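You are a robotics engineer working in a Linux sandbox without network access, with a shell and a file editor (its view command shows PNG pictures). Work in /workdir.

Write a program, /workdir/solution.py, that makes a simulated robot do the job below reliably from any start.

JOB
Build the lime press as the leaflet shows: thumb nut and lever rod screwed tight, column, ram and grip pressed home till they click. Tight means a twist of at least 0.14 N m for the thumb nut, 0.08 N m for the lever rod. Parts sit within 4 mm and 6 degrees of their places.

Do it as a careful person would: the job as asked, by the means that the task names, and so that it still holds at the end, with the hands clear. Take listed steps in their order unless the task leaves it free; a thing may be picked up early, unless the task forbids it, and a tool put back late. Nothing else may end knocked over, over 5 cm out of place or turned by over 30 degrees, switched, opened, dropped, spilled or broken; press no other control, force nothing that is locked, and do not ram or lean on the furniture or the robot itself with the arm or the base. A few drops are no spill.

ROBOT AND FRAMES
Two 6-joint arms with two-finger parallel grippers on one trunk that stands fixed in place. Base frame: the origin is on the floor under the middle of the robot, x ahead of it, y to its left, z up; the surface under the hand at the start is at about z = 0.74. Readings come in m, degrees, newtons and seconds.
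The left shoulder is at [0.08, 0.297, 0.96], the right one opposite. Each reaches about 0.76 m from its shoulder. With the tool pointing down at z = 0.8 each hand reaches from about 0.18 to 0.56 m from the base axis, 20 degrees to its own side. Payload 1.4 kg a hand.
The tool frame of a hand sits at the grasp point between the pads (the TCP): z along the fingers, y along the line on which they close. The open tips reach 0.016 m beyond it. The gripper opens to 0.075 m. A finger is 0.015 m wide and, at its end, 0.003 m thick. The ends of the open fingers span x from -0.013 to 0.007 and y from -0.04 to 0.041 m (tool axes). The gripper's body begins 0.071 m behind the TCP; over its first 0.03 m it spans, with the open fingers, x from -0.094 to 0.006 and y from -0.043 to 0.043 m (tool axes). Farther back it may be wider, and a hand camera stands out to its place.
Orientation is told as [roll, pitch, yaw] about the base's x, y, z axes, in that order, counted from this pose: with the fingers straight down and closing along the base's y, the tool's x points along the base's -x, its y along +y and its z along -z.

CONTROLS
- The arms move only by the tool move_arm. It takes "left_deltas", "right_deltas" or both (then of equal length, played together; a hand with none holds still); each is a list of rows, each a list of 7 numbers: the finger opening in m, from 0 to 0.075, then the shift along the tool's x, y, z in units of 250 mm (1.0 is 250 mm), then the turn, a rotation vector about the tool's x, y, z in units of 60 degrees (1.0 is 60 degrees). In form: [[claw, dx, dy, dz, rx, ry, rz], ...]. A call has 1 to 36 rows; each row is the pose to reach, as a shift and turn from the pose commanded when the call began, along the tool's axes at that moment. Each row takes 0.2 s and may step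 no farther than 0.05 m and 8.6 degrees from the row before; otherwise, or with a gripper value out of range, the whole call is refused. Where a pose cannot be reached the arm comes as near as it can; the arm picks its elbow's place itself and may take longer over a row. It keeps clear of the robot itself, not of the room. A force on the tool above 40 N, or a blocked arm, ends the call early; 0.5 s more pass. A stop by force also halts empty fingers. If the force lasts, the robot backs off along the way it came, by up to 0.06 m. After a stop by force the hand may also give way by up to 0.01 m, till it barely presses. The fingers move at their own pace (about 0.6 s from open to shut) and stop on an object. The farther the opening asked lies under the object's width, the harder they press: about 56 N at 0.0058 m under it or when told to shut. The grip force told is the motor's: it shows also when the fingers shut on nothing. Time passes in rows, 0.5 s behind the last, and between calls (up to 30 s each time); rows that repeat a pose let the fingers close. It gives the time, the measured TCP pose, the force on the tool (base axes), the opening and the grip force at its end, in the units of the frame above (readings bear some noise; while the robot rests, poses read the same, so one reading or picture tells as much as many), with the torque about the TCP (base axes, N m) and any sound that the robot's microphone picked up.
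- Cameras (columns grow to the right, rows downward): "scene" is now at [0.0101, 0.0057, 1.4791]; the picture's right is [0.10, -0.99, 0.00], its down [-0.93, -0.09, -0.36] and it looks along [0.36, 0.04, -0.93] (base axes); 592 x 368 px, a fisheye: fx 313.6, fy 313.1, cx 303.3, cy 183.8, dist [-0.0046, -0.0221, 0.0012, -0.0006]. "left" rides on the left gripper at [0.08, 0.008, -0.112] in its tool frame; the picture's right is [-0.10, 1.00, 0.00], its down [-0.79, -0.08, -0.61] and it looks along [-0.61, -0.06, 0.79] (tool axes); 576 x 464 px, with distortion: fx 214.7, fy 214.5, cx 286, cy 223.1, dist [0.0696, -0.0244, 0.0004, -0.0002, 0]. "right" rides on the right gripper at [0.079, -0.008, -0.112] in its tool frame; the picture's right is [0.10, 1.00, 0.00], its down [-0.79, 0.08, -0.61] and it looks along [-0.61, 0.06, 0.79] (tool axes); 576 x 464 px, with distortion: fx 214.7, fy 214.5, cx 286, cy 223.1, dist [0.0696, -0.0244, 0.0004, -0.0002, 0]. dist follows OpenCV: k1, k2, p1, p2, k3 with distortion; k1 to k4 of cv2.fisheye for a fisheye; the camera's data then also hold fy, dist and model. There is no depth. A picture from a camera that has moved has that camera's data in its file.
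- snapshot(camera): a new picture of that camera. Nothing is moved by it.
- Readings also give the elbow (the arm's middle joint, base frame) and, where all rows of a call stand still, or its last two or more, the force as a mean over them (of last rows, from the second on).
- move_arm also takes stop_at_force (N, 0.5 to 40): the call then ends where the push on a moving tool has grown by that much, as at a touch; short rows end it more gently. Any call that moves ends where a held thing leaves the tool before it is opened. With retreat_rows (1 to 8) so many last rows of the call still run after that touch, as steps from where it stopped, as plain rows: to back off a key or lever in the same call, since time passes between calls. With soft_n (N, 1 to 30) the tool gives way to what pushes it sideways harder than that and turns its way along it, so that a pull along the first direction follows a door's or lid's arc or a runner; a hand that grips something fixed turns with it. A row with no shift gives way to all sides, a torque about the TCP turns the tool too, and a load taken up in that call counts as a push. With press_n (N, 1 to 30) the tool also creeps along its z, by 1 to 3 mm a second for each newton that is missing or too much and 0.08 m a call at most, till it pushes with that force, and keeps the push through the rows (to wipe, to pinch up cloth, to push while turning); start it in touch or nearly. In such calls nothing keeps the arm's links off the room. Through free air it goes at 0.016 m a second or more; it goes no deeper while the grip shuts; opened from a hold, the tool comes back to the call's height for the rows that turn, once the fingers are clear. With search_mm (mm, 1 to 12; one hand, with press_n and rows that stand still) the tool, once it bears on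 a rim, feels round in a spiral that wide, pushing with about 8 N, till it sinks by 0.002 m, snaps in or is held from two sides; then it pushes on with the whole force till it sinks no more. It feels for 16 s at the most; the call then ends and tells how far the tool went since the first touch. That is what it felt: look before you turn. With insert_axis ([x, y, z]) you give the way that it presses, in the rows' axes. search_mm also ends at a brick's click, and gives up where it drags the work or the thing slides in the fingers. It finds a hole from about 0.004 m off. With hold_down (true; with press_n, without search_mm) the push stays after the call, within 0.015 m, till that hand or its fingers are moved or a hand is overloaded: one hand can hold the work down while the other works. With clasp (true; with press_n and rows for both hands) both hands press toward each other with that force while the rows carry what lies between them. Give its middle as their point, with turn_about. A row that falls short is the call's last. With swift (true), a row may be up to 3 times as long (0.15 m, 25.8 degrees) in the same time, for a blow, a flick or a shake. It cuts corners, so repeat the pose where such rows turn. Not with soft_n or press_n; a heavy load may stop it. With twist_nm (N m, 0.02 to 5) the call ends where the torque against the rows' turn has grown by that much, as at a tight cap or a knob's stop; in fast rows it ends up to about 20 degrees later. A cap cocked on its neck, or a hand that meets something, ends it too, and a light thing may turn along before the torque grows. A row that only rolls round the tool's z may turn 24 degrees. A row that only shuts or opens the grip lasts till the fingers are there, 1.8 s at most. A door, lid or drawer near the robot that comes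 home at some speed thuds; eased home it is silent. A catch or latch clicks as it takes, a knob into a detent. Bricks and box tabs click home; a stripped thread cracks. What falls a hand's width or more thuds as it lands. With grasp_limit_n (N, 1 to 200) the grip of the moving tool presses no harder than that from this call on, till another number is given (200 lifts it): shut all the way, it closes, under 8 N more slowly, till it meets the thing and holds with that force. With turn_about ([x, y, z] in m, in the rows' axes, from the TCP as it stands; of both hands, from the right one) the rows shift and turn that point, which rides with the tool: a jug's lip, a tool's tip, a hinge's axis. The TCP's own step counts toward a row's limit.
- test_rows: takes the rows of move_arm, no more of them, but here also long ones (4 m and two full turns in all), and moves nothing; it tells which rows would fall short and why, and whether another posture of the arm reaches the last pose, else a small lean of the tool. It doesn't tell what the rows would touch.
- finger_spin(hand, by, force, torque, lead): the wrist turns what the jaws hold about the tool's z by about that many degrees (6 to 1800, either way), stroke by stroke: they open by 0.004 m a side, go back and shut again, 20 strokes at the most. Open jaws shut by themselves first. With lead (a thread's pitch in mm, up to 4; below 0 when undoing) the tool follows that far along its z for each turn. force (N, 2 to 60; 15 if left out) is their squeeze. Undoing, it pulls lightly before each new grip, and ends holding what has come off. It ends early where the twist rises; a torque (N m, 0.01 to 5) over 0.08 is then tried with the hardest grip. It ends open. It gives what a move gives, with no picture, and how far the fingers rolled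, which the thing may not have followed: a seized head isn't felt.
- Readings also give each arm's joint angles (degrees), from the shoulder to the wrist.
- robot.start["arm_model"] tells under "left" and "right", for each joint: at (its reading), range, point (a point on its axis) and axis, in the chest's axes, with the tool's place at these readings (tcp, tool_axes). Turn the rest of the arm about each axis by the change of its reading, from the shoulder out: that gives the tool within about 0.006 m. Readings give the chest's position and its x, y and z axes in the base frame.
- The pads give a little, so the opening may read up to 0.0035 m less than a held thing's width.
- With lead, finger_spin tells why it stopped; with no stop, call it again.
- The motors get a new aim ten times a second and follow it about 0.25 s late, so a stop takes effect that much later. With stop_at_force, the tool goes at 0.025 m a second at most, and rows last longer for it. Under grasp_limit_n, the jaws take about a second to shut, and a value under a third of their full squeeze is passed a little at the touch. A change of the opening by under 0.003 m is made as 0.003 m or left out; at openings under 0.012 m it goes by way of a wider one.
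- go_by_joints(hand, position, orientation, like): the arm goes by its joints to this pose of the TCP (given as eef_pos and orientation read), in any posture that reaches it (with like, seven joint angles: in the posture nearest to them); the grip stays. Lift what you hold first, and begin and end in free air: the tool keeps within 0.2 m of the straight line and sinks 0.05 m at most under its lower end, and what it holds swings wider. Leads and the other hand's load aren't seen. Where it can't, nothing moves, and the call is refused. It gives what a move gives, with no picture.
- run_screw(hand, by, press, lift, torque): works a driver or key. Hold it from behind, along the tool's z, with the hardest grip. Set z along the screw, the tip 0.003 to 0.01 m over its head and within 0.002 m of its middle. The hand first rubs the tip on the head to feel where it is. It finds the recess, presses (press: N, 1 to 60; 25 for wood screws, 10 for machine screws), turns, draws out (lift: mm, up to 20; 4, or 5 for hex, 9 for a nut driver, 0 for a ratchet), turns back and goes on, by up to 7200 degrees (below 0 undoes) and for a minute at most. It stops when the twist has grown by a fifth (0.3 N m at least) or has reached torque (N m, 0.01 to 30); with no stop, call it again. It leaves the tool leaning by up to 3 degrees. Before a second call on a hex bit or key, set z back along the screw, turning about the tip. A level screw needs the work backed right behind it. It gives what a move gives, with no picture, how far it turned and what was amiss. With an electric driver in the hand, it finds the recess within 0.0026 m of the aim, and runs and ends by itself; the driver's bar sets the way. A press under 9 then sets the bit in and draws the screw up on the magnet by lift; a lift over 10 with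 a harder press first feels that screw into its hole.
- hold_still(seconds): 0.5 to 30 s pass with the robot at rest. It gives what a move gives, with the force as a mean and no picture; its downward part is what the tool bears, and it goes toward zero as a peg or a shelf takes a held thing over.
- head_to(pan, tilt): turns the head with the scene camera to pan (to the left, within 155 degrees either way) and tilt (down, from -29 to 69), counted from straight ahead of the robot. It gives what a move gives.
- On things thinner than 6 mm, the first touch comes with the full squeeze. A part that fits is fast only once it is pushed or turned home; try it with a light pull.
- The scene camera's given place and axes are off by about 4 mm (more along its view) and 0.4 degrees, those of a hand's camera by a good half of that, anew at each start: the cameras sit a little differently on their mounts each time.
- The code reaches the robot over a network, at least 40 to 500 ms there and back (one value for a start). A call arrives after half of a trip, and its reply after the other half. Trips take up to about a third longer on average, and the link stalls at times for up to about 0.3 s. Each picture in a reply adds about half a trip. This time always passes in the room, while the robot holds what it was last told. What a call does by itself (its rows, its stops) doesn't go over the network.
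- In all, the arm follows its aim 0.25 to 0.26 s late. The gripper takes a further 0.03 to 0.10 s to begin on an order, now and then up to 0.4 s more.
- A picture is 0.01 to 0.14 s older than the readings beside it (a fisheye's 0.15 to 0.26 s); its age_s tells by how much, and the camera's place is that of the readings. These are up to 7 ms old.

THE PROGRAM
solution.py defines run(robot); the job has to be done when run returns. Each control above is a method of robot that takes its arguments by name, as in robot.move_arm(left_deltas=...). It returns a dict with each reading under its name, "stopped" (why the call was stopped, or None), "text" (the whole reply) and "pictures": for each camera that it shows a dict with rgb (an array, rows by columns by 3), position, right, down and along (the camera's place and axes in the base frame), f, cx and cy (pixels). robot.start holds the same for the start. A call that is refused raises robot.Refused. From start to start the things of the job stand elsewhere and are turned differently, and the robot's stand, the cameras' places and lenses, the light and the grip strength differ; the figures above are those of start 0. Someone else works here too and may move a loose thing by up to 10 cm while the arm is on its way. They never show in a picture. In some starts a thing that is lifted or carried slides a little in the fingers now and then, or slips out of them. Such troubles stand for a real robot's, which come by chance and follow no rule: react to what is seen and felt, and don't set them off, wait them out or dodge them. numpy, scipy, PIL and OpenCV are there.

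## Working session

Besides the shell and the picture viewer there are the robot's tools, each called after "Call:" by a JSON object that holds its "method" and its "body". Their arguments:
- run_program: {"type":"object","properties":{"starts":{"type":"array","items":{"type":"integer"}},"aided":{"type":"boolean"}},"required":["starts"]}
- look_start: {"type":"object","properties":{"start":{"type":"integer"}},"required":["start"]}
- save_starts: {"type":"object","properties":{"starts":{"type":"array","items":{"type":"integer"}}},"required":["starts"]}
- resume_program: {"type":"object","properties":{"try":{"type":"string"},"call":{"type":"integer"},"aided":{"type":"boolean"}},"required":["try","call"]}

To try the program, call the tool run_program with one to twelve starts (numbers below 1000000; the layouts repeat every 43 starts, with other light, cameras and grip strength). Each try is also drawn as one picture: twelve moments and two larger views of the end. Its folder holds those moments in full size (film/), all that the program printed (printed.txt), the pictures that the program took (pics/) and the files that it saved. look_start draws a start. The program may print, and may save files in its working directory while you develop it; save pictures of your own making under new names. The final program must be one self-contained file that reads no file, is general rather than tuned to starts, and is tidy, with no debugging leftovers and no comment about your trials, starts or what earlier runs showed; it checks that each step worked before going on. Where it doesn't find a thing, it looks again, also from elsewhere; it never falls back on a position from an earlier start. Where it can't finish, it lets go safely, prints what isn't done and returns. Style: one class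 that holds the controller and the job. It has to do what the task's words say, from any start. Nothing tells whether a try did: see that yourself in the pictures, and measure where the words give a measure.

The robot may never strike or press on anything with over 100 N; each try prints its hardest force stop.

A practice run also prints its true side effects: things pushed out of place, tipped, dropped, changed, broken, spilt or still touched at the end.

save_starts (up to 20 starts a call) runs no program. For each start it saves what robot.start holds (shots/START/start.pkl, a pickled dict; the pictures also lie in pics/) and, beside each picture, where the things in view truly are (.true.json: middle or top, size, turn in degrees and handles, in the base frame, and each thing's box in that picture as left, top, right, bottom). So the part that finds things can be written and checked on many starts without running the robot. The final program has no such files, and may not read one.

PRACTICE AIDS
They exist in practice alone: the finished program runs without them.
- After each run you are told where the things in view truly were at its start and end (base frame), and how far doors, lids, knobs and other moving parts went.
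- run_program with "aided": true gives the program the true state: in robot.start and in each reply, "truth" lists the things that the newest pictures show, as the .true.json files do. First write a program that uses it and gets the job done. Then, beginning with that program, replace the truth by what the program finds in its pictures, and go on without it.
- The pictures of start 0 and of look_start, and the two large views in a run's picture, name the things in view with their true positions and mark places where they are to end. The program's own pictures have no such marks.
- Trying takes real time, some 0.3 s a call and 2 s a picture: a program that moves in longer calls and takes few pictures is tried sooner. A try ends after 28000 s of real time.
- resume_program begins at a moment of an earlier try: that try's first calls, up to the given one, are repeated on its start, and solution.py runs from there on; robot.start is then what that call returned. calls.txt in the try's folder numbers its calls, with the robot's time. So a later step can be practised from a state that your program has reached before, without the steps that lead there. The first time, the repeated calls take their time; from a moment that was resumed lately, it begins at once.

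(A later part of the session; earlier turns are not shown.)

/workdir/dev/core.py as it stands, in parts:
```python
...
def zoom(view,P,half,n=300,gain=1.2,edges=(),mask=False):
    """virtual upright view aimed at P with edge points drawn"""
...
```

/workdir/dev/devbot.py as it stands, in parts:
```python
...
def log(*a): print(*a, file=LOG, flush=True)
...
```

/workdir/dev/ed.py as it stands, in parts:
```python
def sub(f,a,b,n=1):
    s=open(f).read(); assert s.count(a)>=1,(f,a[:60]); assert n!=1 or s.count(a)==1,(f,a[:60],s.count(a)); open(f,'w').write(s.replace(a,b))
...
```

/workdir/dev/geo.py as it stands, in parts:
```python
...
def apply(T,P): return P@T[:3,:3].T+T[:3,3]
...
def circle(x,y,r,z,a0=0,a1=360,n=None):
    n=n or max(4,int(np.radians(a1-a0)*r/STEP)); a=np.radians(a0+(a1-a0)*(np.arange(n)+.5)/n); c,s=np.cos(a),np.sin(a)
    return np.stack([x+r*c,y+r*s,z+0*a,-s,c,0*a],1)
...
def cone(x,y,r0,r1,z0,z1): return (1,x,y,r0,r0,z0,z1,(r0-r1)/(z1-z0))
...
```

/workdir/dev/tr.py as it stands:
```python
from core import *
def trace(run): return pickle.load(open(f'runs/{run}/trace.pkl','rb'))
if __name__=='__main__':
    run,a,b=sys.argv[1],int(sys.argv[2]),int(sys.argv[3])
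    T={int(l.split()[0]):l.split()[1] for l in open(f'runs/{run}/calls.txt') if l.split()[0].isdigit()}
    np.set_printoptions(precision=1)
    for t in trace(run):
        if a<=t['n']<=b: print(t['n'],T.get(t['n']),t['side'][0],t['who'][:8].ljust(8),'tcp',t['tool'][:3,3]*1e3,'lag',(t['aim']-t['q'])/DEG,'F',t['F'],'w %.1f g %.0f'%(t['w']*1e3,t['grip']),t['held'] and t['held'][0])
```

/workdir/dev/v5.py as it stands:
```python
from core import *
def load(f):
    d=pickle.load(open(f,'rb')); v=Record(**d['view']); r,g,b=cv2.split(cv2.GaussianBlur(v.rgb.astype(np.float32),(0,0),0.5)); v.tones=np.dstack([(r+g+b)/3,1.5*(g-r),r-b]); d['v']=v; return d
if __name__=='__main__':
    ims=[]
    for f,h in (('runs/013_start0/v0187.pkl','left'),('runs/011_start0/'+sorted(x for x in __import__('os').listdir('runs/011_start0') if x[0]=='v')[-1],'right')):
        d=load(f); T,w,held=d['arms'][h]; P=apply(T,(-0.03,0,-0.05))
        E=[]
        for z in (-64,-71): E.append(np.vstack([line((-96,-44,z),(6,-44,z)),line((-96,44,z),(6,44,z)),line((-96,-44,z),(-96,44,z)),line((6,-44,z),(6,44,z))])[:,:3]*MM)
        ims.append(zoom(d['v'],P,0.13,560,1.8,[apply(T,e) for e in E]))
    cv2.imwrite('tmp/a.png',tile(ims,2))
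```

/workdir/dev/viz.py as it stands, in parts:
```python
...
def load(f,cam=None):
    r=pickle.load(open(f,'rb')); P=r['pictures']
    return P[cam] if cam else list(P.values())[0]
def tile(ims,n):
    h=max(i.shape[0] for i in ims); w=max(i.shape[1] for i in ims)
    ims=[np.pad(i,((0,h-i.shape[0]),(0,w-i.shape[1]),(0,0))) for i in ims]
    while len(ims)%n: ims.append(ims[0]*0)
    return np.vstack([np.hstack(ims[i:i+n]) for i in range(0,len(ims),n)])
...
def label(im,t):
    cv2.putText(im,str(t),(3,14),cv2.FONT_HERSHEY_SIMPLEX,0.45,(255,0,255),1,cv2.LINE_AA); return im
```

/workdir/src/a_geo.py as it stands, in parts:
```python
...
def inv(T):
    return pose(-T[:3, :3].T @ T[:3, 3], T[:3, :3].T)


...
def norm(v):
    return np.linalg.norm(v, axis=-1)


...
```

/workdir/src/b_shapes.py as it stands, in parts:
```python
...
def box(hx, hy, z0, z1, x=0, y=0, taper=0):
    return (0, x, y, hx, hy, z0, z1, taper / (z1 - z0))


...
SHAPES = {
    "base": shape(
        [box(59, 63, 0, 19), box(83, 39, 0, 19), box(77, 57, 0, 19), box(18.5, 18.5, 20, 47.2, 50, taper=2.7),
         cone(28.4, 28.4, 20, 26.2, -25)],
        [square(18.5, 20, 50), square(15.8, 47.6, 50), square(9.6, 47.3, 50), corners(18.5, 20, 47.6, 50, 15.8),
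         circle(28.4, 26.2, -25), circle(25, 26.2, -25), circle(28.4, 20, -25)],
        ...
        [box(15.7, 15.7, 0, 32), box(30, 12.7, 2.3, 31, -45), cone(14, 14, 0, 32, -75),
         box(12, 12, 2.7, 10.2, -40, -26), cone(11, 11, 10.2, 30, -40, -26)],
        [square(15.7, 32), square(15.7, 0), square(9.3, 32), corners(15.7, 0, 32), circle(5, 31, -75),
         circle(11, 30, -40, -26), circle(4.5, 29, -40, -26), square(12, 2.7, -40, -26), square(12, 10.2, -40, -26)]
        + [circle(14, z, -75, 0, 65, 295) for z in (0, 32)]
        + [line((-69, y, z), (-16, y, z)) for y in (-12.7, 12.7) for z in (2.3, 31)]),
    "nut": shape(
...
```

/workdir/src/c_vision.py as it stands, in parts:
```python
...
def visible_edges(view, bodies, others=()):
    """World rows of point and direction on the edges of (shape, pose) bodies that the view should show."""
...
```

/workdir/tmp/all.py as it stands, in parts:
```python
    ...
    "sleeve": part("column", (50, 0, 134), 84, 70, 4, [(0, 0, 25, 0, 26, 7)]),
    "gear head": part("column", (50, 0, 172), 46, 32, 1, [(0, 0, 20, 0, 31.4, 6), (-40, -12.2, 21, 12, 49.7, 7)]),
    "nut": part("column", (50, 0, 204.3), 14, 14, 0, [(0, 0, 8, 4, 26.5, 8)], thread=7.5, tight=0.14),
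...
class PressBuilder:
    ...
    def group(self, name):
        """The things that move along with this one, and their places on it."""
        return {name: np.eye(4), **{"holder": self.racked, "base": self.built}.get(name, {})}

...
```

```bash
cd /workdir && cat src/c_vision.py; cat dev/ed.py dev/core.py dev/off.py dev/v7.py
```

```text
# ------------------------------------------------------------------ pictures

def project(view, points):
    """Pixels of points given in the camera's frame."""
    depth = np.maximum(points[..., 2], 1e-3)
    x, y, d = points[..., 0] / depth, points[..., 1] / depth, view.dist
    r2 = x * x + y * y + 1e-18
    if view.fisheye:
        t = np.arctan(np.sqrt(r2))
        scale = t * np.polyval([*d[::-1], 1], t * t) / np.sqrt(r2)
        u, v = x * scale, y * scale
    else:
        r2 = np.minimum(r2, 3.2)
        scale = 1 + r2 * (d[0] + r2 * (d[1] + r2 * d[4]))
        u = x * scale + 2 * d[2] * x * y + d[3] * (r2 + 2 * x * x)
        v = y * scale + d[2] * (r2 + 2 * y * y) + 2 * d[3] * x * y
    return np.stack([u, v], -1) * view.focal + view.centre


def make_view(picture):
    rgb = np.ascontiguousarray(picture["rgb"][..., :3])
    red, green, blue = cv2.split(cv2.GaussianBlur(rgb.astype(np.float32), (0, 0), 0.5))
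    axes = Rotation.from_matrix(np.array([picture["right"], picture["down"], picture["along"]]).T)
    return Record(rgb=rgb, tones=np.dstack([(red + green + blue) / 3, 1.5 * (green - red), red - blue]),
                  focal=np.array([picture["f"], picture["fy"]]), centre=np.array([picture["cx"], picture["cy"]]),
                  dist=picture["dist"], fisheye=picture["model"] == "fisheye",
                  pose=pose(picture["position"], axes.as_matrix()),
                  free=cv2.copyMakeBorder(np.ones((rgb.shape[0] - 8, rgb.shape[1] - 8), np.uint8), 4, 4, 4, 4, 0))


def block_out(view, points, grow=2):
    """Marks what a convex body, given by its corners in the world, covers in the picture."""
    points = apply(inv(view.pose), points)
    steps = np.linspace(0, 1, 4)[:, None, None, None]
    points = (points[:, None] * steps + points[None] * (1 - steps)).reshape(-1, 3)
    points = points[points[:, 2] > 0.3 * norm(points)]
    if len(points) > 2:
        hull = cv2.convexHull(project(view, points).round().astype(np.int32))
        cv2.fillConvexPoly(view.free, hull, 0)
        cv2.polylines(view.free, [hull], True, 0, 2 * grow)


def block_out_hand(view, tool, opening):
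    for finger in finger_slices(opening):
        for k in range(len(finger) - 1):
            block_out(view, apply(tool, finger[k:k + 2].reshape(-1, 3)))
    for ends in HAND_BOXES:
        block_out(view, apply(tool, list(itertools.product(*ends.T))))


def is_free(view, points):
    """Whether points in the camera's frame show in the picture, with no hand before them."""
    u, v = project(view, points).round().astype(int).T
    rows, columns = view.free.shape
    return (points[:, 2] > 0.02) & (view.free[np.clip(v, 0, rows - 1), np.clip(u, 0, columns - 1)] > 0)


def visible_edges(view, bodies, others=()):
    """World rows of point and direction on the edges of (shape, pose) bodies that the view should show."""
    eye, found = view.pose[:3, 3], []
    for form, T in bodies:
        edges = contours(form, apply(inv(T), eye))
        edges = np.hstack([apply(T, edges[:, :3]), edges[:, 3:] @ T[:3, :3].T])
        edges = edges[is_free(view, apply(inv(view.pose), edges[:, :3]))]
        for other, place in (*bodies, *others):
            if other is not form:
                back = inv(place)
                edges = edges[~hidden(other.solids, apply(back, edges[:, :3]), apply(back, eye))]
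        found.append(edges)
    return np.vstack(found)


def edge_profiles(view, edges, frame, reach):
    """For each edge point: the contrast at offsets across it, and its pixels of travel per twist of frame."""
    to_camera = inv(view.pose)
    points = apply(to_camera, edges[:, :3])
    pixels = project(view, points)
    slope = np.stack([project(view, points + 1e-5 * axis) - pixels for axis in to_camera[:3, :3].T], -1) / 1e-5
    along = (slope @ edges[:, 3:, None])[..., 0]
    along /= norm(along)[:, None] + 1e-9
    across = along[:, ::-1] * [1, -1]
    pull = (across[:, None] @ slope)[:, 0]
    travel = np.hstack([pull @ frame[:3, :3], np.cross(edges[:, :3] - frame[:3, 3], pull) @ frame[:3, :3]])
    offsets = np.arange(-2 * reach - 1, 2 * reach + 2) / 2
    tones = 0
    for step in (-1, 0, 1):
        at = (pixels[:, None] + across[:, None] * offsets[:, None] + along[:, None] * step).astype(np.float32)
        tones = tones + cv2.remap(view.tones, at, None, cv2.INTER_CUBIC, borderMode=cv2.BORDER_REPLICATE) / 3
    light = uniform_filter1d(tones[..., 0], 9, axis=1)[:, 1:-1] + 20
    return offsets[1:-1], norm(tones[:, 2:] - tones[:, :-2]) / light, travel


def search_twist(offsets, contrast, travel, cov):
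    """The twist that lays most edge points on contrast, found by narrowing down random trials."""
    random = np.random.default_rng(0)
    strength, rows = contrast / (contrast + 0.05), np.arange(len(travel))
    mean, root, rarity = np.zeros(6), np.linalg.cholesky(cov), np.linalg.inv(cov)
    for blur in offsets[-1] * np.array([0.3, 0.2, 0.14, 0.1, 0.07, 0.05, 0.03]) + 0.4:
        smooth = gaussian_filter1d(maximum_filter1d(strength, int(blur) + 1, axis=1), blur, axis=1)
        trials = mean + random.standard_normal((1500, 6)) @ root.T
        at = np.clip((2 * (trials @ travel.T - offsets[0]) + 0.5).astype(int), 0, len(offsets) - 1)
        score = smooth[rows, at].mean(1) - 0.002 * (trials @ rarity * trials).sum(1)
        best = trials[np.argsort(-score)[:70]]
        mean, root = best.mean(0), np.linalg.cholesky(1.5 * np.cov(best.T) + 1e-6 * cov)
    return mean


def fit(view, bodies, frame, cov, others=()):
    """Lays the edges of (shape, pose) bodies on the picture's, moving them together by a twist of frame.

    cov is what is believed of that twist beforehand. The result holds the twist, the information that
    the picture gives about it, the share of the edges that was found (in all, and of those that lie
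    across the vertical), and how many were looked for.
    """
    step, rarity = np.zeros(6), np.linalg.inv(cov)
    result = Record(step=step, info=np.zeros((6, 6)), share=0.0, across=0.0, count=0)
    reach, searches = 24, 0
    for window in (0, 0, 3, 2, 2):
        moved = frame @ twist(step)
        edges = visible_edges(view, [(form, moved @ inv(frame) @ T) for form, T in bodies], others)
        if len(edges) < 12:
            return result
        edges = edges[::1 + len(edges) // 500]
        offsets, contrast, travel = edge_profiles(view, edges, moved, window or reach)
        if not window:
            left = cov * (0.1 if searches else 1)
            doubt = np.sqrt(np.percentile((travel @ left * travel).sum(1), 90))
            if doubt > 0.8:
                keep = np.abs(offsets) <= 3 * doubt + 2
                step = step + search_twist(offsets[keep], contrast[:, keep], travel, left)
            reach, searches = int(min(24, doubt + 4)), searches + 1
            continue
        before, here, after = contrast[:, :-2], contrast[:, 1:-1], contrast[:, 2:]
        peaks = here * (here >= before) * (here > after) * np.exp(-(offsets[1:-1] / window) ** 2)
        k, rows = peaks.argmax(1), np.arange(len(edges))
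        a, b, c = before[rows, k], here[rows, k], after[rows, k]
        gap = offsets[1:-1][k] + 0.5 * np.clip(0.5 * (a - c) / (a - 2 * b + c - 1e-9), -0.5, 0.5)
        trust = (peaks[rows, k] > 0) * (b > 0.015) * b / (b + 0.04)
        change = np.zeros(6)
        for _ in range(6):
            weight = trust / (1 + ((gap - travel @ change) / (0.25 * window)) ** 2)
            scaled = travel.T * weight / 0.4 ** 2 / max(3, len(edges) / 40)
            info = scaled @ travel
            change = np.linalg.solve(info + rarity, scaled @ gap - rarity @ step)
        step = step + change
    across = np.average(weight, weights=np.abs(travel[:, :3] @ frame[2, :3]))
    return Record(step=step, info=info, share=weight.mean(), across=across, count=len(edges))


def range_doubt(view, form, T, frame):
    """One picture judges distance by size, so a small error of a shape puts it far off along the ray."""
    ray = frame[:3, :3].T @ (apply(T, form.middle) - view.pose[:3, 3]) * 0.9 * MM / np.sort(form.size)[1]
    return block_diag(np.outer(ray, ray), np.zeros((3, 3))) + spread(0.15, 0.02)


# ------------------------------------------------------------------ the table from above

CELL = 0.002
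AREA = np.array([(0.1, -0.62), (0.95, 0.72)])


def from_above(view, height):
    """The picture laid on a level plane over the table (rows along x, columns along y), and what of it shows."""
    x, y = np.meshgrid(*(np.arange(a, b, CELL) for a, b in AREA.T), indexing="ij")
    at = project(view, apply(inv(view.pose), np.dstack([x, y, np.full_like(x, TABLE + height)]))).astype(np.float32)
    return (cv2.remap(view.rgb, at, None, cv2.INTER_LINEAR).astype(np.float32),
            cv2.remap(view.free, at, None, cv2.INTER_NEAREST) > 0)


def is_green(rgb):
    return rgb[..., 1] > 1.17 * np.maximum(rgb[..., 0], rgb[..., 2]) + 2


def blobs(mask):
    """The table positions of the cells of each connected patch."""
    count, labels = cv2.connectedComponents(mask.astype(np.uint8))
    return [np.argwhere(labels == k) * CELL + AREA[0] for k in range(1, count)]


def find_base(view):
    """The base is the one large green plate; gives its pose, or None."""
    rgb, shown = from_above(view, 0.018)
    green = cv2.morphologyEx((is_green(rgb) & shown).astype(np.uint8), cv2.MORPH_CLOSE, np.ones((7, 7)))
    best = Record(share=0.3, pose=None)
    for cells in blobs(cv2.morphologyEx(green, cv2.MORPH_OPEN, np.ones((25, 25)))):
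        if not 0.015 < len(cells) * CELL ** 2 < 0.028:
            continue
        long_side = np.linalg.eigh(np.cov(cells.T))[1][:, 1]
        for sense in (1, -1):
            T = upright(*cells.mean(0), TABLE, np.arctan2(sense * long_side[1], sense * long_side[0]))
            seen = fit(view, [(SHAPES["base"], T)], T, spread(np.array([5, 5, 0.01]), np.array([0.01, 0.01, 4])))
            if seen.share > best.share:
                best = Record(share=seen.share, pose=level(T @ twist(seen.step)))
    return best.pose


# ------------------------------------------------------------------ finding loose things

BENCH = np.array([(-0.245, -0.4), (0.53, 0.48)])
LEAN = 28 * DEG


def pixels_of(view, points):
    return project(view, apply(inv(view.pose), points))


def bench_grid(base, step):
    """Points on the part of the table that belongs to this job."""
    x, y = np.meshgrid(*(np.linspace(a, b, int((b - a) / step)) for a, b in BENCH.T))
    return apply(base, np.dstack([x, y, 0 * x]))


def materials(view, base):
    """Masks of what each pixel shows, judged by its tone against the table's wood."""
    tone = np.log(cv2.GaussianBlur(view.rgb.astype(np.float32), (0, 0), 0.6) + 4)
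    points = bench_grid(base, 0.01).reshape(-1, 3)
    u, v = pixels_of(view, points[is_free(view, apply(inv(view.pose), points))]).round().astype(int).T
    red, green, blue = np.moveaxis(tone - np.median(tone[v, u], 0), -1, 0)
    light, painted = (red + green + blue) / 3, 2 * green - red - blue > 0.25
    apart = cv2.dilate(painted.astype(np.uint8), np.ones((3, 3))) == 0
    return {"green": painted, "brown": (green - red < -0.08) & (light < -0.2), "black": (light < -0.7) & apart,
            "steel": ((blue - red > 0.2) | (light < -0.7)) & apart}


def silhouette(view, form, T, depth=np.inf):
    """What a shape covers in the picture, each of its solids down to this depth under its top."""
    mask = np.zeros_like(view.free)
    for points in (apply(T, hull) for hull in form.hulls):
        points[:, 2] = np.maximum(points[:, 2], points[:, 2].max() - depth)
        points = apply(inv(view.pose), points)
        if points[:, 2].min() > 0.02:
            cv2.fillConvexPoly(mask, cv2.convexHull((8 * project(view, points)).astype(np.int32)), 1, 8, 3)
    return mask


def find_leaflet(view, base):
    """The pose of the leaflet, from the border between its paper and the table; None if there is none."""
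    masks = materials(view, base)
    paper = cv2.blur((masks["steel"] | masks["green"]).astype(np.float32), (3, 3))
    inside = [(0, y, 0.008) for y in np.linspace(-0.2, 0.2, 15)]
    inside += [(0, y, z) for y in (-0.204, 0.204) for z in np.linspace(0.02, 0.12, 5)]
    outside = np.array(inside) + ([(0, 0, -0.016)] * 15 + [(0, -0.014, 0)] * 5 + [(0, 0.014, 0)] * 5)
    places = np.array([(x, y, 0) for x in np.arange(0.1, 0.32, 0.004) for y in np.arange(-0.15, 0.3, 0.005)])
    best = Record(score=0.5, pose=None)
    for yaw in np.arange(-20, 21, 2) * DEG:
        T = base @ upright(0, 0, 0, yaw) @ pose(rot=rotation((0, LEAN, 0)))
        at = pixels_of(view, apply(T, np.vstack([inside, outside])) + places[:, None]).astype(np.float32)
        scores = cv2.remap(paper, at, None, cv2.INTER_LINEAR) @ np.repeat([1, -1], len(inside)) / len(inside)
        if scores.max() > best.score:
            best = Record(score=scores.max(), pose=shifted(T, places[scores.argmax()]))
    return best.pose


def plane_point(view, pixel, height):
    """Where the ray through a pixel meets a level plane."""
    xy = (np.asarray(pixel) - view.centre) / view.focal
    for _ in range(12):
        xy += (pixel - project(view, np.r_[xy, 1])) / view.focal
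    ray = view.pose[:3, :3] @ np.r_[xy, 1]
    return view.pose[:3, 3] + ray * (height - view.pose[2, 3]) / ray[2]


def open_table(view, base, bodies):
    """The pixels that show the bare table or something unknown on it."""
    grid, mask = bench_grid(base, 0.02), np.zeros_like(view.free)
    border = np.vstack([grid[0], grid[:, -1], grid[-1, ::-1], grid[::-1, 0]])
    cv2.fillPoly(mask, [pixels_of(view, border).round().astype(np.int32)], 1)
    for form, T in bodies:
        mask[cv2.dilate(silhouette(view, form, T), np.ones((5, 5))) > 0] = 0
    return mask & view.free


def patches(mask, least=14):
    """The larger connected patches of a mask, with small gaps and all holes filled."""
    mask = binary_fill_holes(cv2.morphologyEx(mask.astype(np.uint8), cv2.MORPH_CLOSE, np.ones((3, 3))))
    count, labels, stats, _ = cv2.connectedComponentsWithStats(
        cv2.morphologyEx(mask.astype(np.uint8), cv2.MORPH_OPEN, np.ones((2, 2))))
    return [labels == k for k in range(1, count) if stats[k, cv2.CC_STAT_AREA] >= least]


def overlay(view, patch, shown, form, rest, depth):
    """Slides a shape in a resting pose over a patch; gives the best overlap and the pose at it."""
    middle = np.argwhere(patch).mean(0)[::-1]
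    height = max(apply(rest, form.middle)[2], apply(rest, form.skin)[:, 2].max() - depth)
    mask = silhouette(view, form, shifted(rest, plane_point(view, middle, height) * (1, 1, 0)), depth)
    u, v, w, h = cv2.boundingRect(mask)
    reach = max(w, h) // 2
    windows = (np.pad(image, reach)[v:v + h + 2 * reach, u:u + w + 2 * reach] for image in (patch, shown))
    common, seen = (cv2.matchTemplate(window.astype(np.float32), mask[v:v + h, u:u + w].astype(np.float32),
                                      cv2.TM_CCORR) for window in windows)
    scores = common / (patch.sum() + np.maximum(0.85 * np.maximum(seen, 0.3 * mask.sum()) - common, 0))
    best = np.argwhere(scores > scores.max() - 0.01).mean(0)[::-1] - reach
    return scores.max(), shifted(rest, plane_point(view, middle + best, height) * (1, 1, 0))
def sub(f,a,b,n=1):
    s=open(f).read(); assert s.count(a)>=1,(f,a[:60]); assert n!=1 or s.count(a)==1,(f,a[:60],s.count(a)); open(f,'w').write(s.replace(a,b))
def cut(f,a,b,new):
    s=open(f).read(); i=s.index(a); j=s.index(b,i) if b else len(s); open(f,'w').write(s[:i]+new+s[j:])
A,B,C,D,F,J,V=['/workdir/'+x for x in('src/a_geo.py','src/b_shapes.py','src/c_vision.py','src/d_job.py','src/e_find.py','src/e_job.py','dev/devbot.py')]
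"""loads the src files into one namespace"""
import glob,pickle,sys,time
_src=''.join(open(_f).read() for _f in sorted(glob.glob('/workdir/src/[a-z]_*.py'))); open('/workdir/tmp/all.py','w').write(_src); exec(compile(_src,'/workdir/tmp/all.py','exec'))
np.set_printoptions(precision=3,suppress=True,linewidth=200)
def tile(ims,n):
    h=max(i.shape[0] for i in ims); w=max(i.shape[1] for i in ims)
    ims=[np.pad(i,((0,h-i.shape[0]),(0,w-i.shape[1]),(0,0))) for i in ims]
    while len(ims)%n: ims.append(ims[0]*0)
    return np.vstack([np.hstack(ims[i:i+n]) for i in range(0,len(ims),n)])
def label(im,t,y=14):
    cv2.putText(im,str(t),(3,y),cv2.FONT_HERSHEY_SIMPLEX,0.45,(255,0,255),1,cv2.LINE_AA); return im
def zoom(view,P,half,n=300,gain=1.2,edges=(),mask=False):
    """virtual upright view aimed at P with edge points drawn"""
    c=view.pose[:3,3]; z=np.array(P)-c; D=norm(z); z=z/D
    x=np.cross(z,UP) if abs(z[2])<0.97 else view.pose[:3,0]*(1 if view.fisheye else -1); x=x-z*(x@z); x/=norm(x); y=np.cross(z,x)
    a,b=np.meshgrid(*[((np.arange(n)+.5)/n*2-1)*half]*2)
    m=project(view,apply(inv(view.pose),P+a[...,None]*x+b[...,None]*y)).astype(np.float32)
    im=np.clip(cv2.remap(np.ascontiguousarray(view.rgb[...,::-1]),m,None,cv2.INTER_CUBIC)*gain,0,255).astype(np.uint8)
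    if mask:
        f=cv2.remap(view.free,m,None,cv2.INTER_NEAREST); im[cv2.Canny(f*255,50,100)>0]=(255,255,0)
    for E,col in zip(edges,((255,0,255),(0,255,255),(0,0,255),(255,128,0))):
        v=E[:,:3]-c; u=np.stack([v@x,v@y],1)/(v@z)[:,None]*D/half*n/2+n/2-0.5
        for p in u: cv2.circle(im,tuple(np.round(p*8).astype(int)),5,col,-1,cv2.LINE_AA,3)
    return im
def read_pose(r,h): return pose(r[h+'_eef_pos'],Rotation.from_euler('xyz',r[h+'_orientation'],degrees=True).as_matrix()@np.diag([-1.,1,-1]))
import json
def truth_file(s,cam='scene'):
    T=json.load(open(f'/workdir/shots/{s}/pics/000_{cam}.true.json')); return [v for v in T.values() if isinstance(v,list)][0]
"""offline access to logged views with the state at their time"""
from v5 import *
import copy, collections, os
exec(open('/workdir/dev/devbot.py').read().replace("open('log.txt', 'w')","open('/dev/null','w')"))
def upgrade(s):
    if hasattr(s,'lost'): return
    s.lost=set(); s.bench=s.things.get('base'); s.racked={n:IN_HOLDER[n] for n in s.racked}; s.built={n:inv(s.bench)@s.things[n] for n in s.built}
    for a in s.arms.values():
        if getattr(a,'held',None): a.held.taken=a.held.pose
def case(f):
    d=load(f); s=PressBuilder.__new__(PressBuilder); vars(s).update(d['state']); s.reply=d['widths']; d['s']=s; upgrade(s); d['f']=f[5:-4]
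    if d['side']!='scene': d['v'].arm=s.arms[d['side']]
    return d
def cases(pattern,why=''):
    for f in sorted(glob.glob(f'runs/{pattern}/v*.pkl')):
        d=pickle.load(open(f,'rb'))
        if why in d.get('why',''): yield case(f)
def true_base(s):
    b=s.things['base']; return upright(round(b[0,3]/0.05+0.1)*0.05-0.005,round((b[1,3]-0.03)/0.05)*0.05+0.03,TABLE)
def err(d,n,T=None):
    s=d['s']; t=d['truth'].get(n)
    if t is None: return None
    T=s.places()[n] if T is None else T
    return (apply(inv(s.things['base'])@T,SHAPES[n].middle)-apply(inv(true_base(s)),t['centre']))*1e3
from v5 import *
def show(run,n,name,half=0.05,size=380,gain=1.5,draw=True):
    d=load(f"runs/{run}/v{n:04d}.pkl"); v=d['v']
    T=d['things'].get(name)
    for h,(tool,w,held) in d['arms'].items():
        if held and held['name']==name: T=tool@held['pose']
    E=visible_edges(v,[(SHAPES[name],T)],[(SHAPES[k],P) for k,P in d['things'].items() if k!=name])
    return label(zoom(v,apply(T,SHAPES[name].middle),half,size,gain,[E] if draw else []),f'{run} {n} {name}')
if __name__=='__main__':
    a=sys.argv[1:]; draw=a[0]!='-'; a=a[0 if draw else 1:]
    cv2.imwrite('tmp/a.png',tile([show(x.split(':')[0],int(x.split(':')[1]),x.split(':')[2].replace('_',' '),*map(float,x.split(':')[3:]),draw=draw) for x in a],4))
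```

```bash
cd /workdir && export OMP_NUM_THREADS=1 OPENBLAS_NUM_THREADS=1; grep -v swing runs/028_start45/log.txt | sed -n '/--- gear head/,$p' | head -20; python3 dev/tr.py 028_start45 290 300
```

```text
--- gear head  left (1, 45, 0) score 4.7 stop None cpu 0.0 t 648.4
   part 292 gear head error [-0.3 2.5 -0.0] -> [-0.7 2.6 -0.7] P43/437 ge55/317
!!! trouble 298 the fingers missed the gear head
== state trouble 298 t 668.9
   search gear head 300 [2.3 3.6 -0.7]
== state search 300 t 672.1
   found [-0.6 1.1 -0.0] tilt 0 true tilt 0 gear head~0.22 gear head~0.21 gear head~0.20 gear head~0.28 gear head~0.21 gear head~0.30 gear head~0.56 gear head~0.21 gear head~0.37 gear head~0.29
--- gear head  left (1, 45, 0) score 4.1 stop None cpu 0.0 t 712.8
   part 312 gear head error [-0.6 1.1 -0.0] -> [0.0 1.9 -0.8] P43/444 ge52/321
!!! trouble 316 the fingers missed the gear head
== state trouble 316 t 730.3
   search gear head 318 [1.0 1.9 -0.8]
== state search 318 t 733.5
   found [-0.4 1.0 -0.0] tilt 0 true tilt 0 gear head~0.20 gear head~0.21 gear head~0.18 gear head~0.28 gear head~0.19 gear head~0.28 gear head~0.56 gear head~0.38 gear head~0.21 gear head~0.28
--- gear head  left (1, 45, 0) score 3.1 stop None cpu 0.0 t 772.5
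   part 330 gear head error [-0.4 1.0 -0.0] -> [0.5 1.6 -0.8] P40/439 ge53/321
!!! trouble 335 the fingers missed the gear head
== state trouble 335 t 791.8
   search gear head 337 [1.5 2.6 -0.8]
== state search 337 t 794.9
290 657.5 r travel   tcp [ 198.9 -556.4 1037.9] lag [-0.3 -0.3  0.2  0.4 -0.3 -0.2] F [2.1, -2.2, 2.0] w 43.4 g 0 None
291 661.0 l travel   tcp [464.9 164.3 822.4] lag [ 0.4  0.7  0.6 -0.7 -0.5  0.2] F [0.9, -0.2, 1.6] w 69.9 g 0 None
293 662.7 l slide    tcp [463.7 165.1 809.2] lag [-0.3  0.7  0.1 -0.1 -0.3 -0.2] F [0.8, 0.6, 1.6] w 69.9 g 0 None
294 664.6 l slide    tcp [463.7 164.9 767.2] lag [-0.4  0.9  0.2 -0.4  0.4  0.3] F [1.7, -0.5, -0.5] w 69.9 g 0 None
295 665.5 l grasp    tcp [463.3 163.8 764.7] lag [-0.2  0.7  0.1 -0.6  0.4  0.3] F [-1.2, 0.3, 2.1] w 69.9 g 0 None
296 666.3 l grasp    tcp [465.8 164.1 765. ] lag [-0.2 -0.4  0.1 -0.3 -0.2  0.3] F [0.3, 0.7, 1.0] w 69.9 g 0 None
297 667.2 l grasp    tcp [465.4 163.9 765.3] lag [-0.2 -0.5 -0.   0.5  0.4  0.3] F [2.8, -0.1, -1.9] w 69.9 g 0 None
298 668.9 l grasp    tcp [464.9 163.8 765.4] lag [-0.2 -0.5  0.   0.3  0.3  0.2] F [0.9, -0.9, -0.2] w 53.8 g 35 None
299 670.2 l check_gr tcp [464.8 163.8 765.4] lag [-0.2 -0.5  0.   0.3  0.3  0.2] F [1.4, -0.2, -1.3] w 73.8 g 0 None
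300 672.1 l slide    tcp [465.1 163.5 808.3] lag [-0.2 -0.8 -0.8  0.7  0.5  0.3] F [0.1, 0.7, -2.0] w 73.8 g 0 None
```

```bash
cd /workdir && export OMP_NUM_THREADS=1 OPENBLAS_NUM_THREADS=1; cat > dev/g1.py <<'E'
from tr import *
import re
for run in sorted(glob.glob('runs/028_*')):
    run=run[5:]; L=open(f'runs/{run}/log.txt').read().split('\n'); kind=None; out=[]
    tr=trace(run)
    for l in L:
        m=re.match(r'--- gear head\s+(early)?\s*(\w+) (\(.*?\))',l)
        if m: kind=m.group(2)[0]+m.group(3)
        m=re.match(r'\s+part (\d+) gear head',l)
        if m:
            n=int(m.group(1)); g=[t for t in tr if n<t['n']<n+16 and t['who']=='grasp' and t['grip']>5]
            out.append('%s n%d w%s'%(kind,n,'%.1f'%(g[-1]['w']*1e3) if g else '-'))
    print(run,out)
E
python3 dev/g1.py; python3 dev/v7.py 028_start45:292:gear_head:0.065 028_start45:312:gear_head:0.065 028_start45:308:gear_head:0.065 028_start45:390:gear_head:0.065
```

```text
028_start10 ['l(1, 0, 180) n259 w54.0', 'l(1, 35, 180) n281 w54.0', 'l(1, 35, 180) n301 w-', 'r(0, 45, 180) n314 w31.7', 'l(1, 35, 0) n353 w54.0', 'l(1, 35, 0) n372 w54.0', 'l(1, 35, 0) n393 w54.0', 'l(1, 35, 0) n413 w54.0', 'l(0, 0, 0) n437 w31.7', 'r(1, 35, 0) n467 w54.0']
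028_start11 ['l(1, 15, 180) n301 w54.1', 'l(1, 25, 180) n323 w54.0', 'l(0, 0, 180) n344 w31.8', 'r(1, 35, 0) n366 w54.0', 'l(0, 35, 0) n384 w31.8']
028_start4 ['l(1, 25, 0) n300 w54.0', 'l(1, 25, 0) n320 w53.8', 'l(1, 25, 0) n341 w54.0', 'l(1, 25, 0) n361 w54.0', 'l(0, 0, 0) n380 w31.9', 'l(1, 25, 0) n403 w53.2']
028_start45 ['l(1, 45, 0) n292 w53.8', 'l(1, 45, 0) n312 w54.1', 'l(1, 45, 0) n330 w53.8', 'l(0, 15, 0) n349 w31.7', 'r(1, 25, 0) n371 w54.1', 'r(1, 25, 0) n390 w54.1', 'l(1, 45, 0) n409 w53.8', 'r(1, 25, 0) n426 w54.1', 'l(1, 45, 0) n450 w54.1']
028_start48 ['l(1, 25, 180) n289 w54.0', 'l(1, 25, 180) n309 w54.0', 'l(0, 0, 180) n330 w31.8', 'r(1, 35, 0) n354 w54.0', 'r(1, 35, 0) n371 w54.0', 'r(1, 35, 0) n388 w54.0', 'r(1, 35, 0) n406 w54.0', 'l(0, 25, 180) n422 w31.8', 'l(0, 0, 180) n440 w31.8', 'r(1, 35, 0) n462 w54.0']
028_start51 ['l(1, 0, 180) n334 w54.2', 'l(1, 25, 180) n356 w54.2', 'l(0, 0, 0) n380 w31.8', 'l(1, 35, 0) n411 w53.9', 'l(1, 35, 0) n432 w53.9', 'l(1, 35, 0) n452 w53.9', 'l(1, 35, 0) n474 w53.9', 'l(1, 0, 0) n494 w53.9', 'l(1, 0, 0) n514 w53.9']
028_start55 ['l(1, 15, 180) n311 w54.1', 'l(0, 15, 0) n334 w-', 'l(0, 25, 0) n348 w31.7']
028_start56 []
028_start59 ['l(1, -15, 180) n302 w54.0', 'l(1, -15, 180) n320 w54.0', 'l(1, -15, 180) n340 w54.0', 'l(1, -15, 180) n358 w54.0', 'l(1, -15, 180) n378 w54.0', 'l(1, -15, 180) n395 w54.1', 'l(1, -15, 180) n414 w54.1', 'l(1, -15, 180) n432 w54.0']
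028_start6 ['l(1, 25, 0) n306 w54.0', 'l(1, 25, 0) n328 w54.0', 'l(1, 25, 0) n355 w54.0', 'l(1, 25, 0) n375 w54.0', 'l(0, 0, 0) n395 w31.9', 'l(1, 25, 0) n417 w54.0', 'l(1, 25, 0) n440 w54.0', 'l(1, 25, 0) n460 w54.0', 'l(1, 25, 0) n480 w54.0']
028_start60 ['l(1, 35, 0) n452 w54.0', 'l(1, 35, 0) n472 w54.0', 'l(0, 0, 0) n492 w31.8', 'r(1, 35, 0) n520 w54.0', 'r(1, 35, 0) n546 w54.0', 'l(1, 45, 0) n566 w54.0', 'l(1, 45, 0) n587 w54.0', 'r(1, 35, 0) n608 w54.0', 'l(1, 35, 0) n634 w54.0']
028_start7 []
```

View /workdir/tmp/a.png

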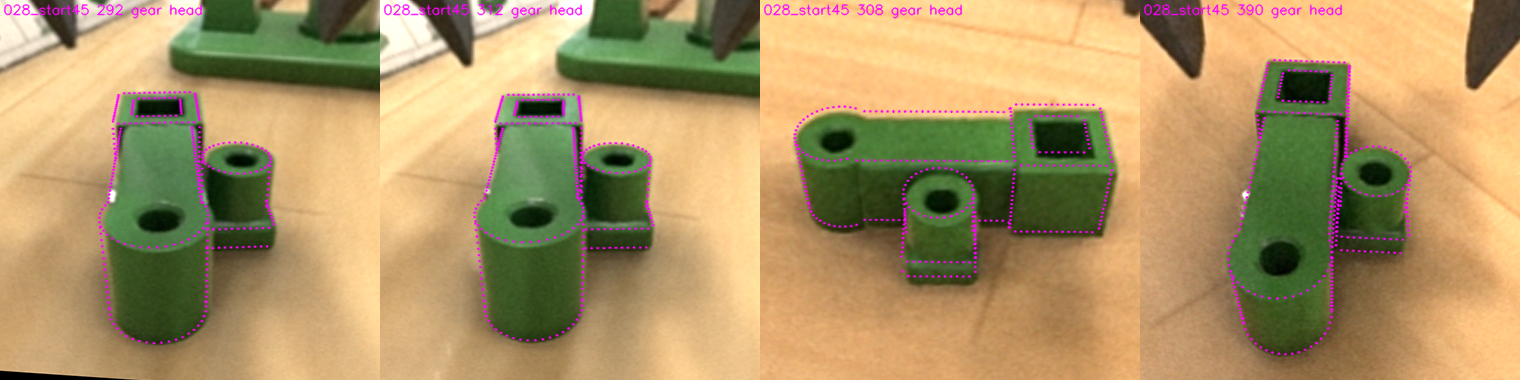

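```bash
cd /workdir && export OMP_NUM_THREADS=1 OPENBLAS_NUM_THREADS=1; cat > dev/g2.py <<'E'
from off import *
c=[]
for run in ('028_start45','028_start48','028_start10','028_start51','028_start6','028_start4','028_start11'):
  for f in sorted(glob.glob(f'runs/{run}/v*.pkl')):
    d=pickle.load(open(f,'rb'))
    if d['side']=='scene' or 'gear head' not in d['things']: continue
    T=d['things']['gear head']; e=apply(inv(T),d['view']['pose'][:3,3])-(-0.04,0.013,0.016)
    pc=apply(inv(d['view']['pose']),apply(T,(-0.04,0.013,0.016)))
    if pc[2]>0.75*norm(pc): c.append((e[1]/norm(e)**2,f))
c.sort(reverse=True); ims=[]
for w,f in c[:8]:
    d=load(f); T=d['things']['gear head']; E=visible_edges(d['v'],[(SHAPES['gear head'],T)])
    ims.append(label(zoom(d['v'],apply(T,(-0.04,0,0.016)),0.06,380,1.5,[E[::3]]),f[5:]))
cv2.imwrite('tmp/a.png',tile(ims,4))
E
python3 dev/g2.py
```

```text
(no output)
```

View /workdir/tmp/a.png

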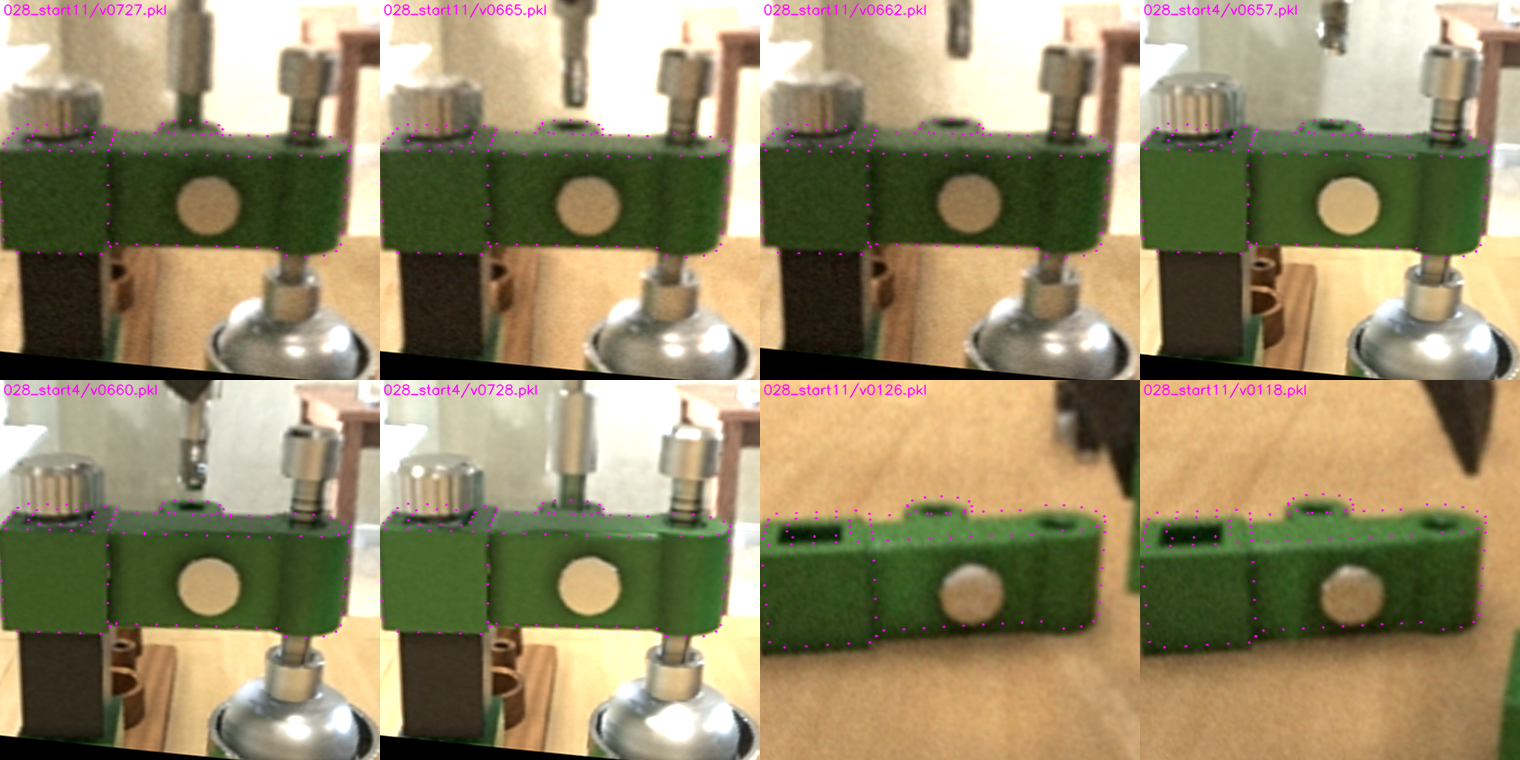

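```bash
cd /workdir && export OMP_NUM_THREADS=1 OPENBLAS_NUM_THREADS=1; cp -r src bak/src_028; cd dev; python3 - <<'E'
from ed import *
sub(B,"box(12, 12, 2.7, 10.2, -40, -26), cone(11, 11, 10.2, 30, -40, -26)],","box(12, 12, 2.7, 10.2, -40, -26), cone(11, 11, 10.2, 30, -40, -26), box(7, 2, 9, 23, -45, 15)],")
sub(B,"        + [circle(14, z, -75, 0, 65, 295) for z in (0, 32)]\n","        + [circle(14, z, -75, 0, 65, 295) for z in (0, 32)] + [circle(9, 17, -45, 16)[:, [0, 2, 1, 3, 5, 4]]]\n")
sub(D,"(-40, -12.2, 21, 12, 49.7, 7)","(-41, -10, 19, 11, 54, 7)")
E
cd ..; sed -i 's/E\[::3\]/E/' dev/g2.py; python3 dev/g2.py; grep -v swing runs/028_start56/log.txt | cut -c1-260 | sed -n '1,200p' | grep -v "== state" | tail -62
```

```text
   >> 71 ['heard: snap']
   press 19 71 [-8.3 -1.5 -5.7 -0.4 1.7 0.2] F [2.5, 1.0, 18.1] w 0.0176
   press 0 72 [-2.2 0.1 -0.3 -0.1 0.7 0.0] F [2.8, 1.8, -1.8] w 0.0176
   seated column True [0.1 0.1 -1.8 0.2 -0.0 -0.2] true [0.0 0.0 -0.0] yaw 0 tilt 0 P63/242 co53/300 P60/486 co68/212 P65/229 co54/300 P61/479 co67/212
--- cup  left (0, 35, 0) score 5.7 stop None cpu 0.3 t 230.3
   part 80 cup error [1.0 0.5 -0.0] -> [-0.2 -0.6 -0.4] P0/0 cu50/168
   load 92  est [2.2 -0.8 33.1 0.1 -1.4 0.1] true [2.0 -1.0 33.0] yaw 191 tilt 1 ba66/422 ba59/341 cu62/110 cu52/109 worth 0.62
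   load 95  est [1.0 0.1 16.8 0.5 -0.4 -0.0] true [1.0 0.0 16.0] yaw 191 tilt 0 ba63/413 ba58/341 cu61/110 cu49/112 worth 0.56
   probe 100 [-1.0 0.3 2.5 -0.0 0.1 -0.2] F [-0.1, 1.0, 0.3] w 0.051
   load 102 touch est [-1.3 0.4 2.1 -0.2 0.6 -0.1] true [-1.0 1.0 2.0] yaw 191 tilt 1 ba59/401 ba59/287 cu65/72 cu61/71 worth 0.60
   lowered 103 [-1.4 -0.2 -0.1 0.0 0.2 0.1] F [0.4, 1.2, 2.4] w 0.051
   seated cup True [-1.1 0.4 -0.1 0.2 0.3 0.0] true [-1.0 0.0 0.0] yaw 191 tilt 0 P61/278 cu63/128 P59/295 cu62/127 P61/269 cu63/128 P59/288 cu62/127
--- ring arm  left (0, 45, 270) score 4.0 stop None cpu 0.1 t 305.4
   part 111 ring arm error [-0.9 0.9 0.0] -> [0.1 1.7 -0.3] P0/0 ri61/394
   load 121  est [-0.2 1.1 136.4 4.0 -0.2 0.1] true [1.0 0.0 136.0] yaw 1 tilt 4 ba60/197 ba58/237 ri56/350 ri50/315 worth 0.52
   load 124  est [1.3 -1.4 123.2 0.8 -0.2 0.2] true [2.0 -1.0 123.0] yaw 1 tilt 1 ba64/189 ba60/197 ri54/351 ri50/319 worth 0.51
   probe 135 [-1.8 -0.6 96.1 0.1 0.8 -0.5] F [-2.3, 1.6, -2.3] w 0.031
   lowered 140 [-1.3 -0.8 1.7 0.0 0.4 -0.4] F [1.1, 0.4, 10.5] w 0.031
   seated ring arm True [0.3 -0.8 0.5 0.1 -0.9 -1.1] true [0.0 0.0 -1.0] yaw 0 tilt 1 P50/440 ri62/359 P53/97 ri64/128 P49/460 ri62/359 P53/96 ri64/129
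--- funnel  right (0, 25, 0) score 4.6 stop None cpu 0.3 t 386.9
   part 147 funnel error [0.6 0.1 -0.6] -> [0.3 -1.7 0.0] P64/258 ho47/270 fu50/127
   >> 151 ['stopped in row 6 (right hand): the held thing left the tool; the commanded pose is now the measured one']
!!! trouble 152 the right arm fell short: stopped in row 6 (right hand): the held thing left the tool; the commanded pose is now the measured one
   search funnel 154 [-0.7 -0.7 0.0]
   found [0.5 0.5 0.0] tilt 0 true tilt 2 funnel~0.34 funnel~0.36 funnel~0.52 funnel~0.51 funnel~0.24 funnel~0.22
--- funnel  right (0, 25, 0) score 4.6 stop None cpu 0.3 t 472.7
   part 168 funnel error [0.5 0.5 0.0] -> [0.4 0.6 -0.5] P0/0 ho50/307 fu49/168
   HOLD 179 2 funnel slid [4.8 0.3 6.2 -0.0 -6.0 0.0] error [-0.8 -0.8 0.2] 7 ba54/475 ba55/321 fu45/154 fu48/184 ri49/221 ri51/394 worth 0.48
   load 179  est [4.6 1.9 48.4 2.1 -6.8 -0.9] true [3.0 2.0 48.0] yaw 89 tilt 7 ba54/475 ba55/321 fu45/154 fu48/184 ri49/221 ri51/394 worth 0.48
   load 182  est [1.7 0.2 36.3 -0.1 -1.6 -0.8] true [1.0 1.0 36.0] yaw 89 tilt 1 ba55/461 ba55/320 fu52/150 fu46/188 ri50/207 ri49/394 worth 0.50
   probe 186 [0.4 -0.8 5.7 -0.4 -0.5 -0.9] F [-1.4, -0.4, 0.8] w 0.055
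   load 188 touch est [-0.2 -0.7 5.8 -0.5 0.2 -0.9] true [0.0 0.0 6.0] yaw 89 tilt 0 ba56/400 ba54/316 fu59/117 fu48/120 ri51/222 ri53/326 worth 0.54
   lowered 189 [-0.3 -0.4 0.1 -0.4 -0.8 -0.8] F [3.3, 2.0, 2.9] w 0.055
   seated funnel True [0.4 -0.8 -0.0 0.2 -0.8 -0.8] true [0.0 0.0 0.0] yaw 89 tilt 1 P50/390 fu51/137 P53/469 fu60/114 P50/390 fu52/137 P52/473 fu60/115
--- strainer  right (0, 25, 0) score 4.3 stop None cpu 0.3 t 527.9
   >> 195 ["right hand out of reach, approached as far as the arm can: row 20 (row 20: the arm would meet the robot's body; short by 0.01 m and 2.0 degrees)"]
!!! trouble 196 the right arm fell short: a pose was out of reach
--- strainer  right (0, 45, 0) score 3.4 stop None cpu 0.3 t 542.9
   part 199 strainer error [-1.7 1.7 0.5] -> [-0.9 0.8 0.7] P0/0 st54/175
   >> 201 ["right hand out of reach, approached as far as the arm can: row 3 (row 3: the arm would meet the robot's body; short by 0.003 m and 0.0 degrees)"]
   >> 203 ["right hand out of reach, approached as far as the arm can: row 1 (row 1: the arm would meet the robot's body; short by 0.012 m and 1.0 degrees)"]
!!! trouble 204 the right arm fell short: a pose was out of reach
--- strainer  left (0, -15, 0) score 3.4 stop None cpu 0.3 t 563.9
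   part 209 strainer error [-0.9 0.8 0.7] -> [0.2 1.2 -0.7] P0/0 st62/127
   >> 211 ["left hand out of reach, approached as far as the arm can: row 4 (row 4: the arm would meet the robot's body; short by 0.005 m and 0.0 degrees)"]
!!! trouble 212 the left arm fell short: a pose was out of reach
--- strainer  right (0, 25, 0) score 3.4 stop None cpu 0.3 t 589.5
   >> 216 ["right hand out of reach, approached as far as the arm can: row 7 (row 7: the arm would meet the robot's body; short by 0.007 m and 1.0 degrees)"]
!!! trouble 217 the right arm fell short: a pose was out of reach
--- strainer  left (0, 15, 0) score 3.3 stop None cpu 0.3 t 607.7
   >> 220 ["left hand out of reach, approached as far as the arm can: row 32 (row 32: the arm would meet the robot's body; short by 0.005 m and 2.0 degrees)"]
!!! trouble 221 the left arm fell short: a pose was out of reach
--- strainer  left (0, 0, 0) score 2.9 stop None cpu 0.3 t 627.9
   >> 222 ["left hand out of reach, approached as far as the arm can: row 20 (row 20: the arm would meet the robot's body; short by 0.002 m and 4.0 degrees)"]
!!! trouble 222 it found no way there; nothing moved
--- strainer  left (0, -15, 0) score 2.8 stop None cpu 0.3 t 633.2
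   >> 223 ["left hand out of reach, approached as far as the arm can: row 1 (row 1: the arm would meet the robot's body; short by 0.001 m and 4.0 degrees)"]
!!! trouble 223 it found no way there; nothing moved
--- strainer  left (0, -15, 0) score 2.8 stop None cpu 0.3 t 635.2
   >> 224 ["left hand out of reach, approached as far as the arm can: row 1 (row 1: the arm would meet the robot's body; short by 0.001 m and 4.0 degrees)"]
!!! trouble 224 it found no way there; nothing moved
END 644.3 {'column': '[0.0 0.0 -0.0] yaw 0 tilt 0', 'cup': '[-1.0 0.0 0.0] yaw 191 tilt 0', 'ring arm': '[0.0 0.0 -1.0] yaw 0 tilt 1', 'funnel': '[0.0 0.0 0.0] yaw 89 tilt 1', 'strainer': '[-151.0 225.0 -115.8] yaw 143 tilt 0', 'dome': '[242.0 -328.0 -118.8] y
```

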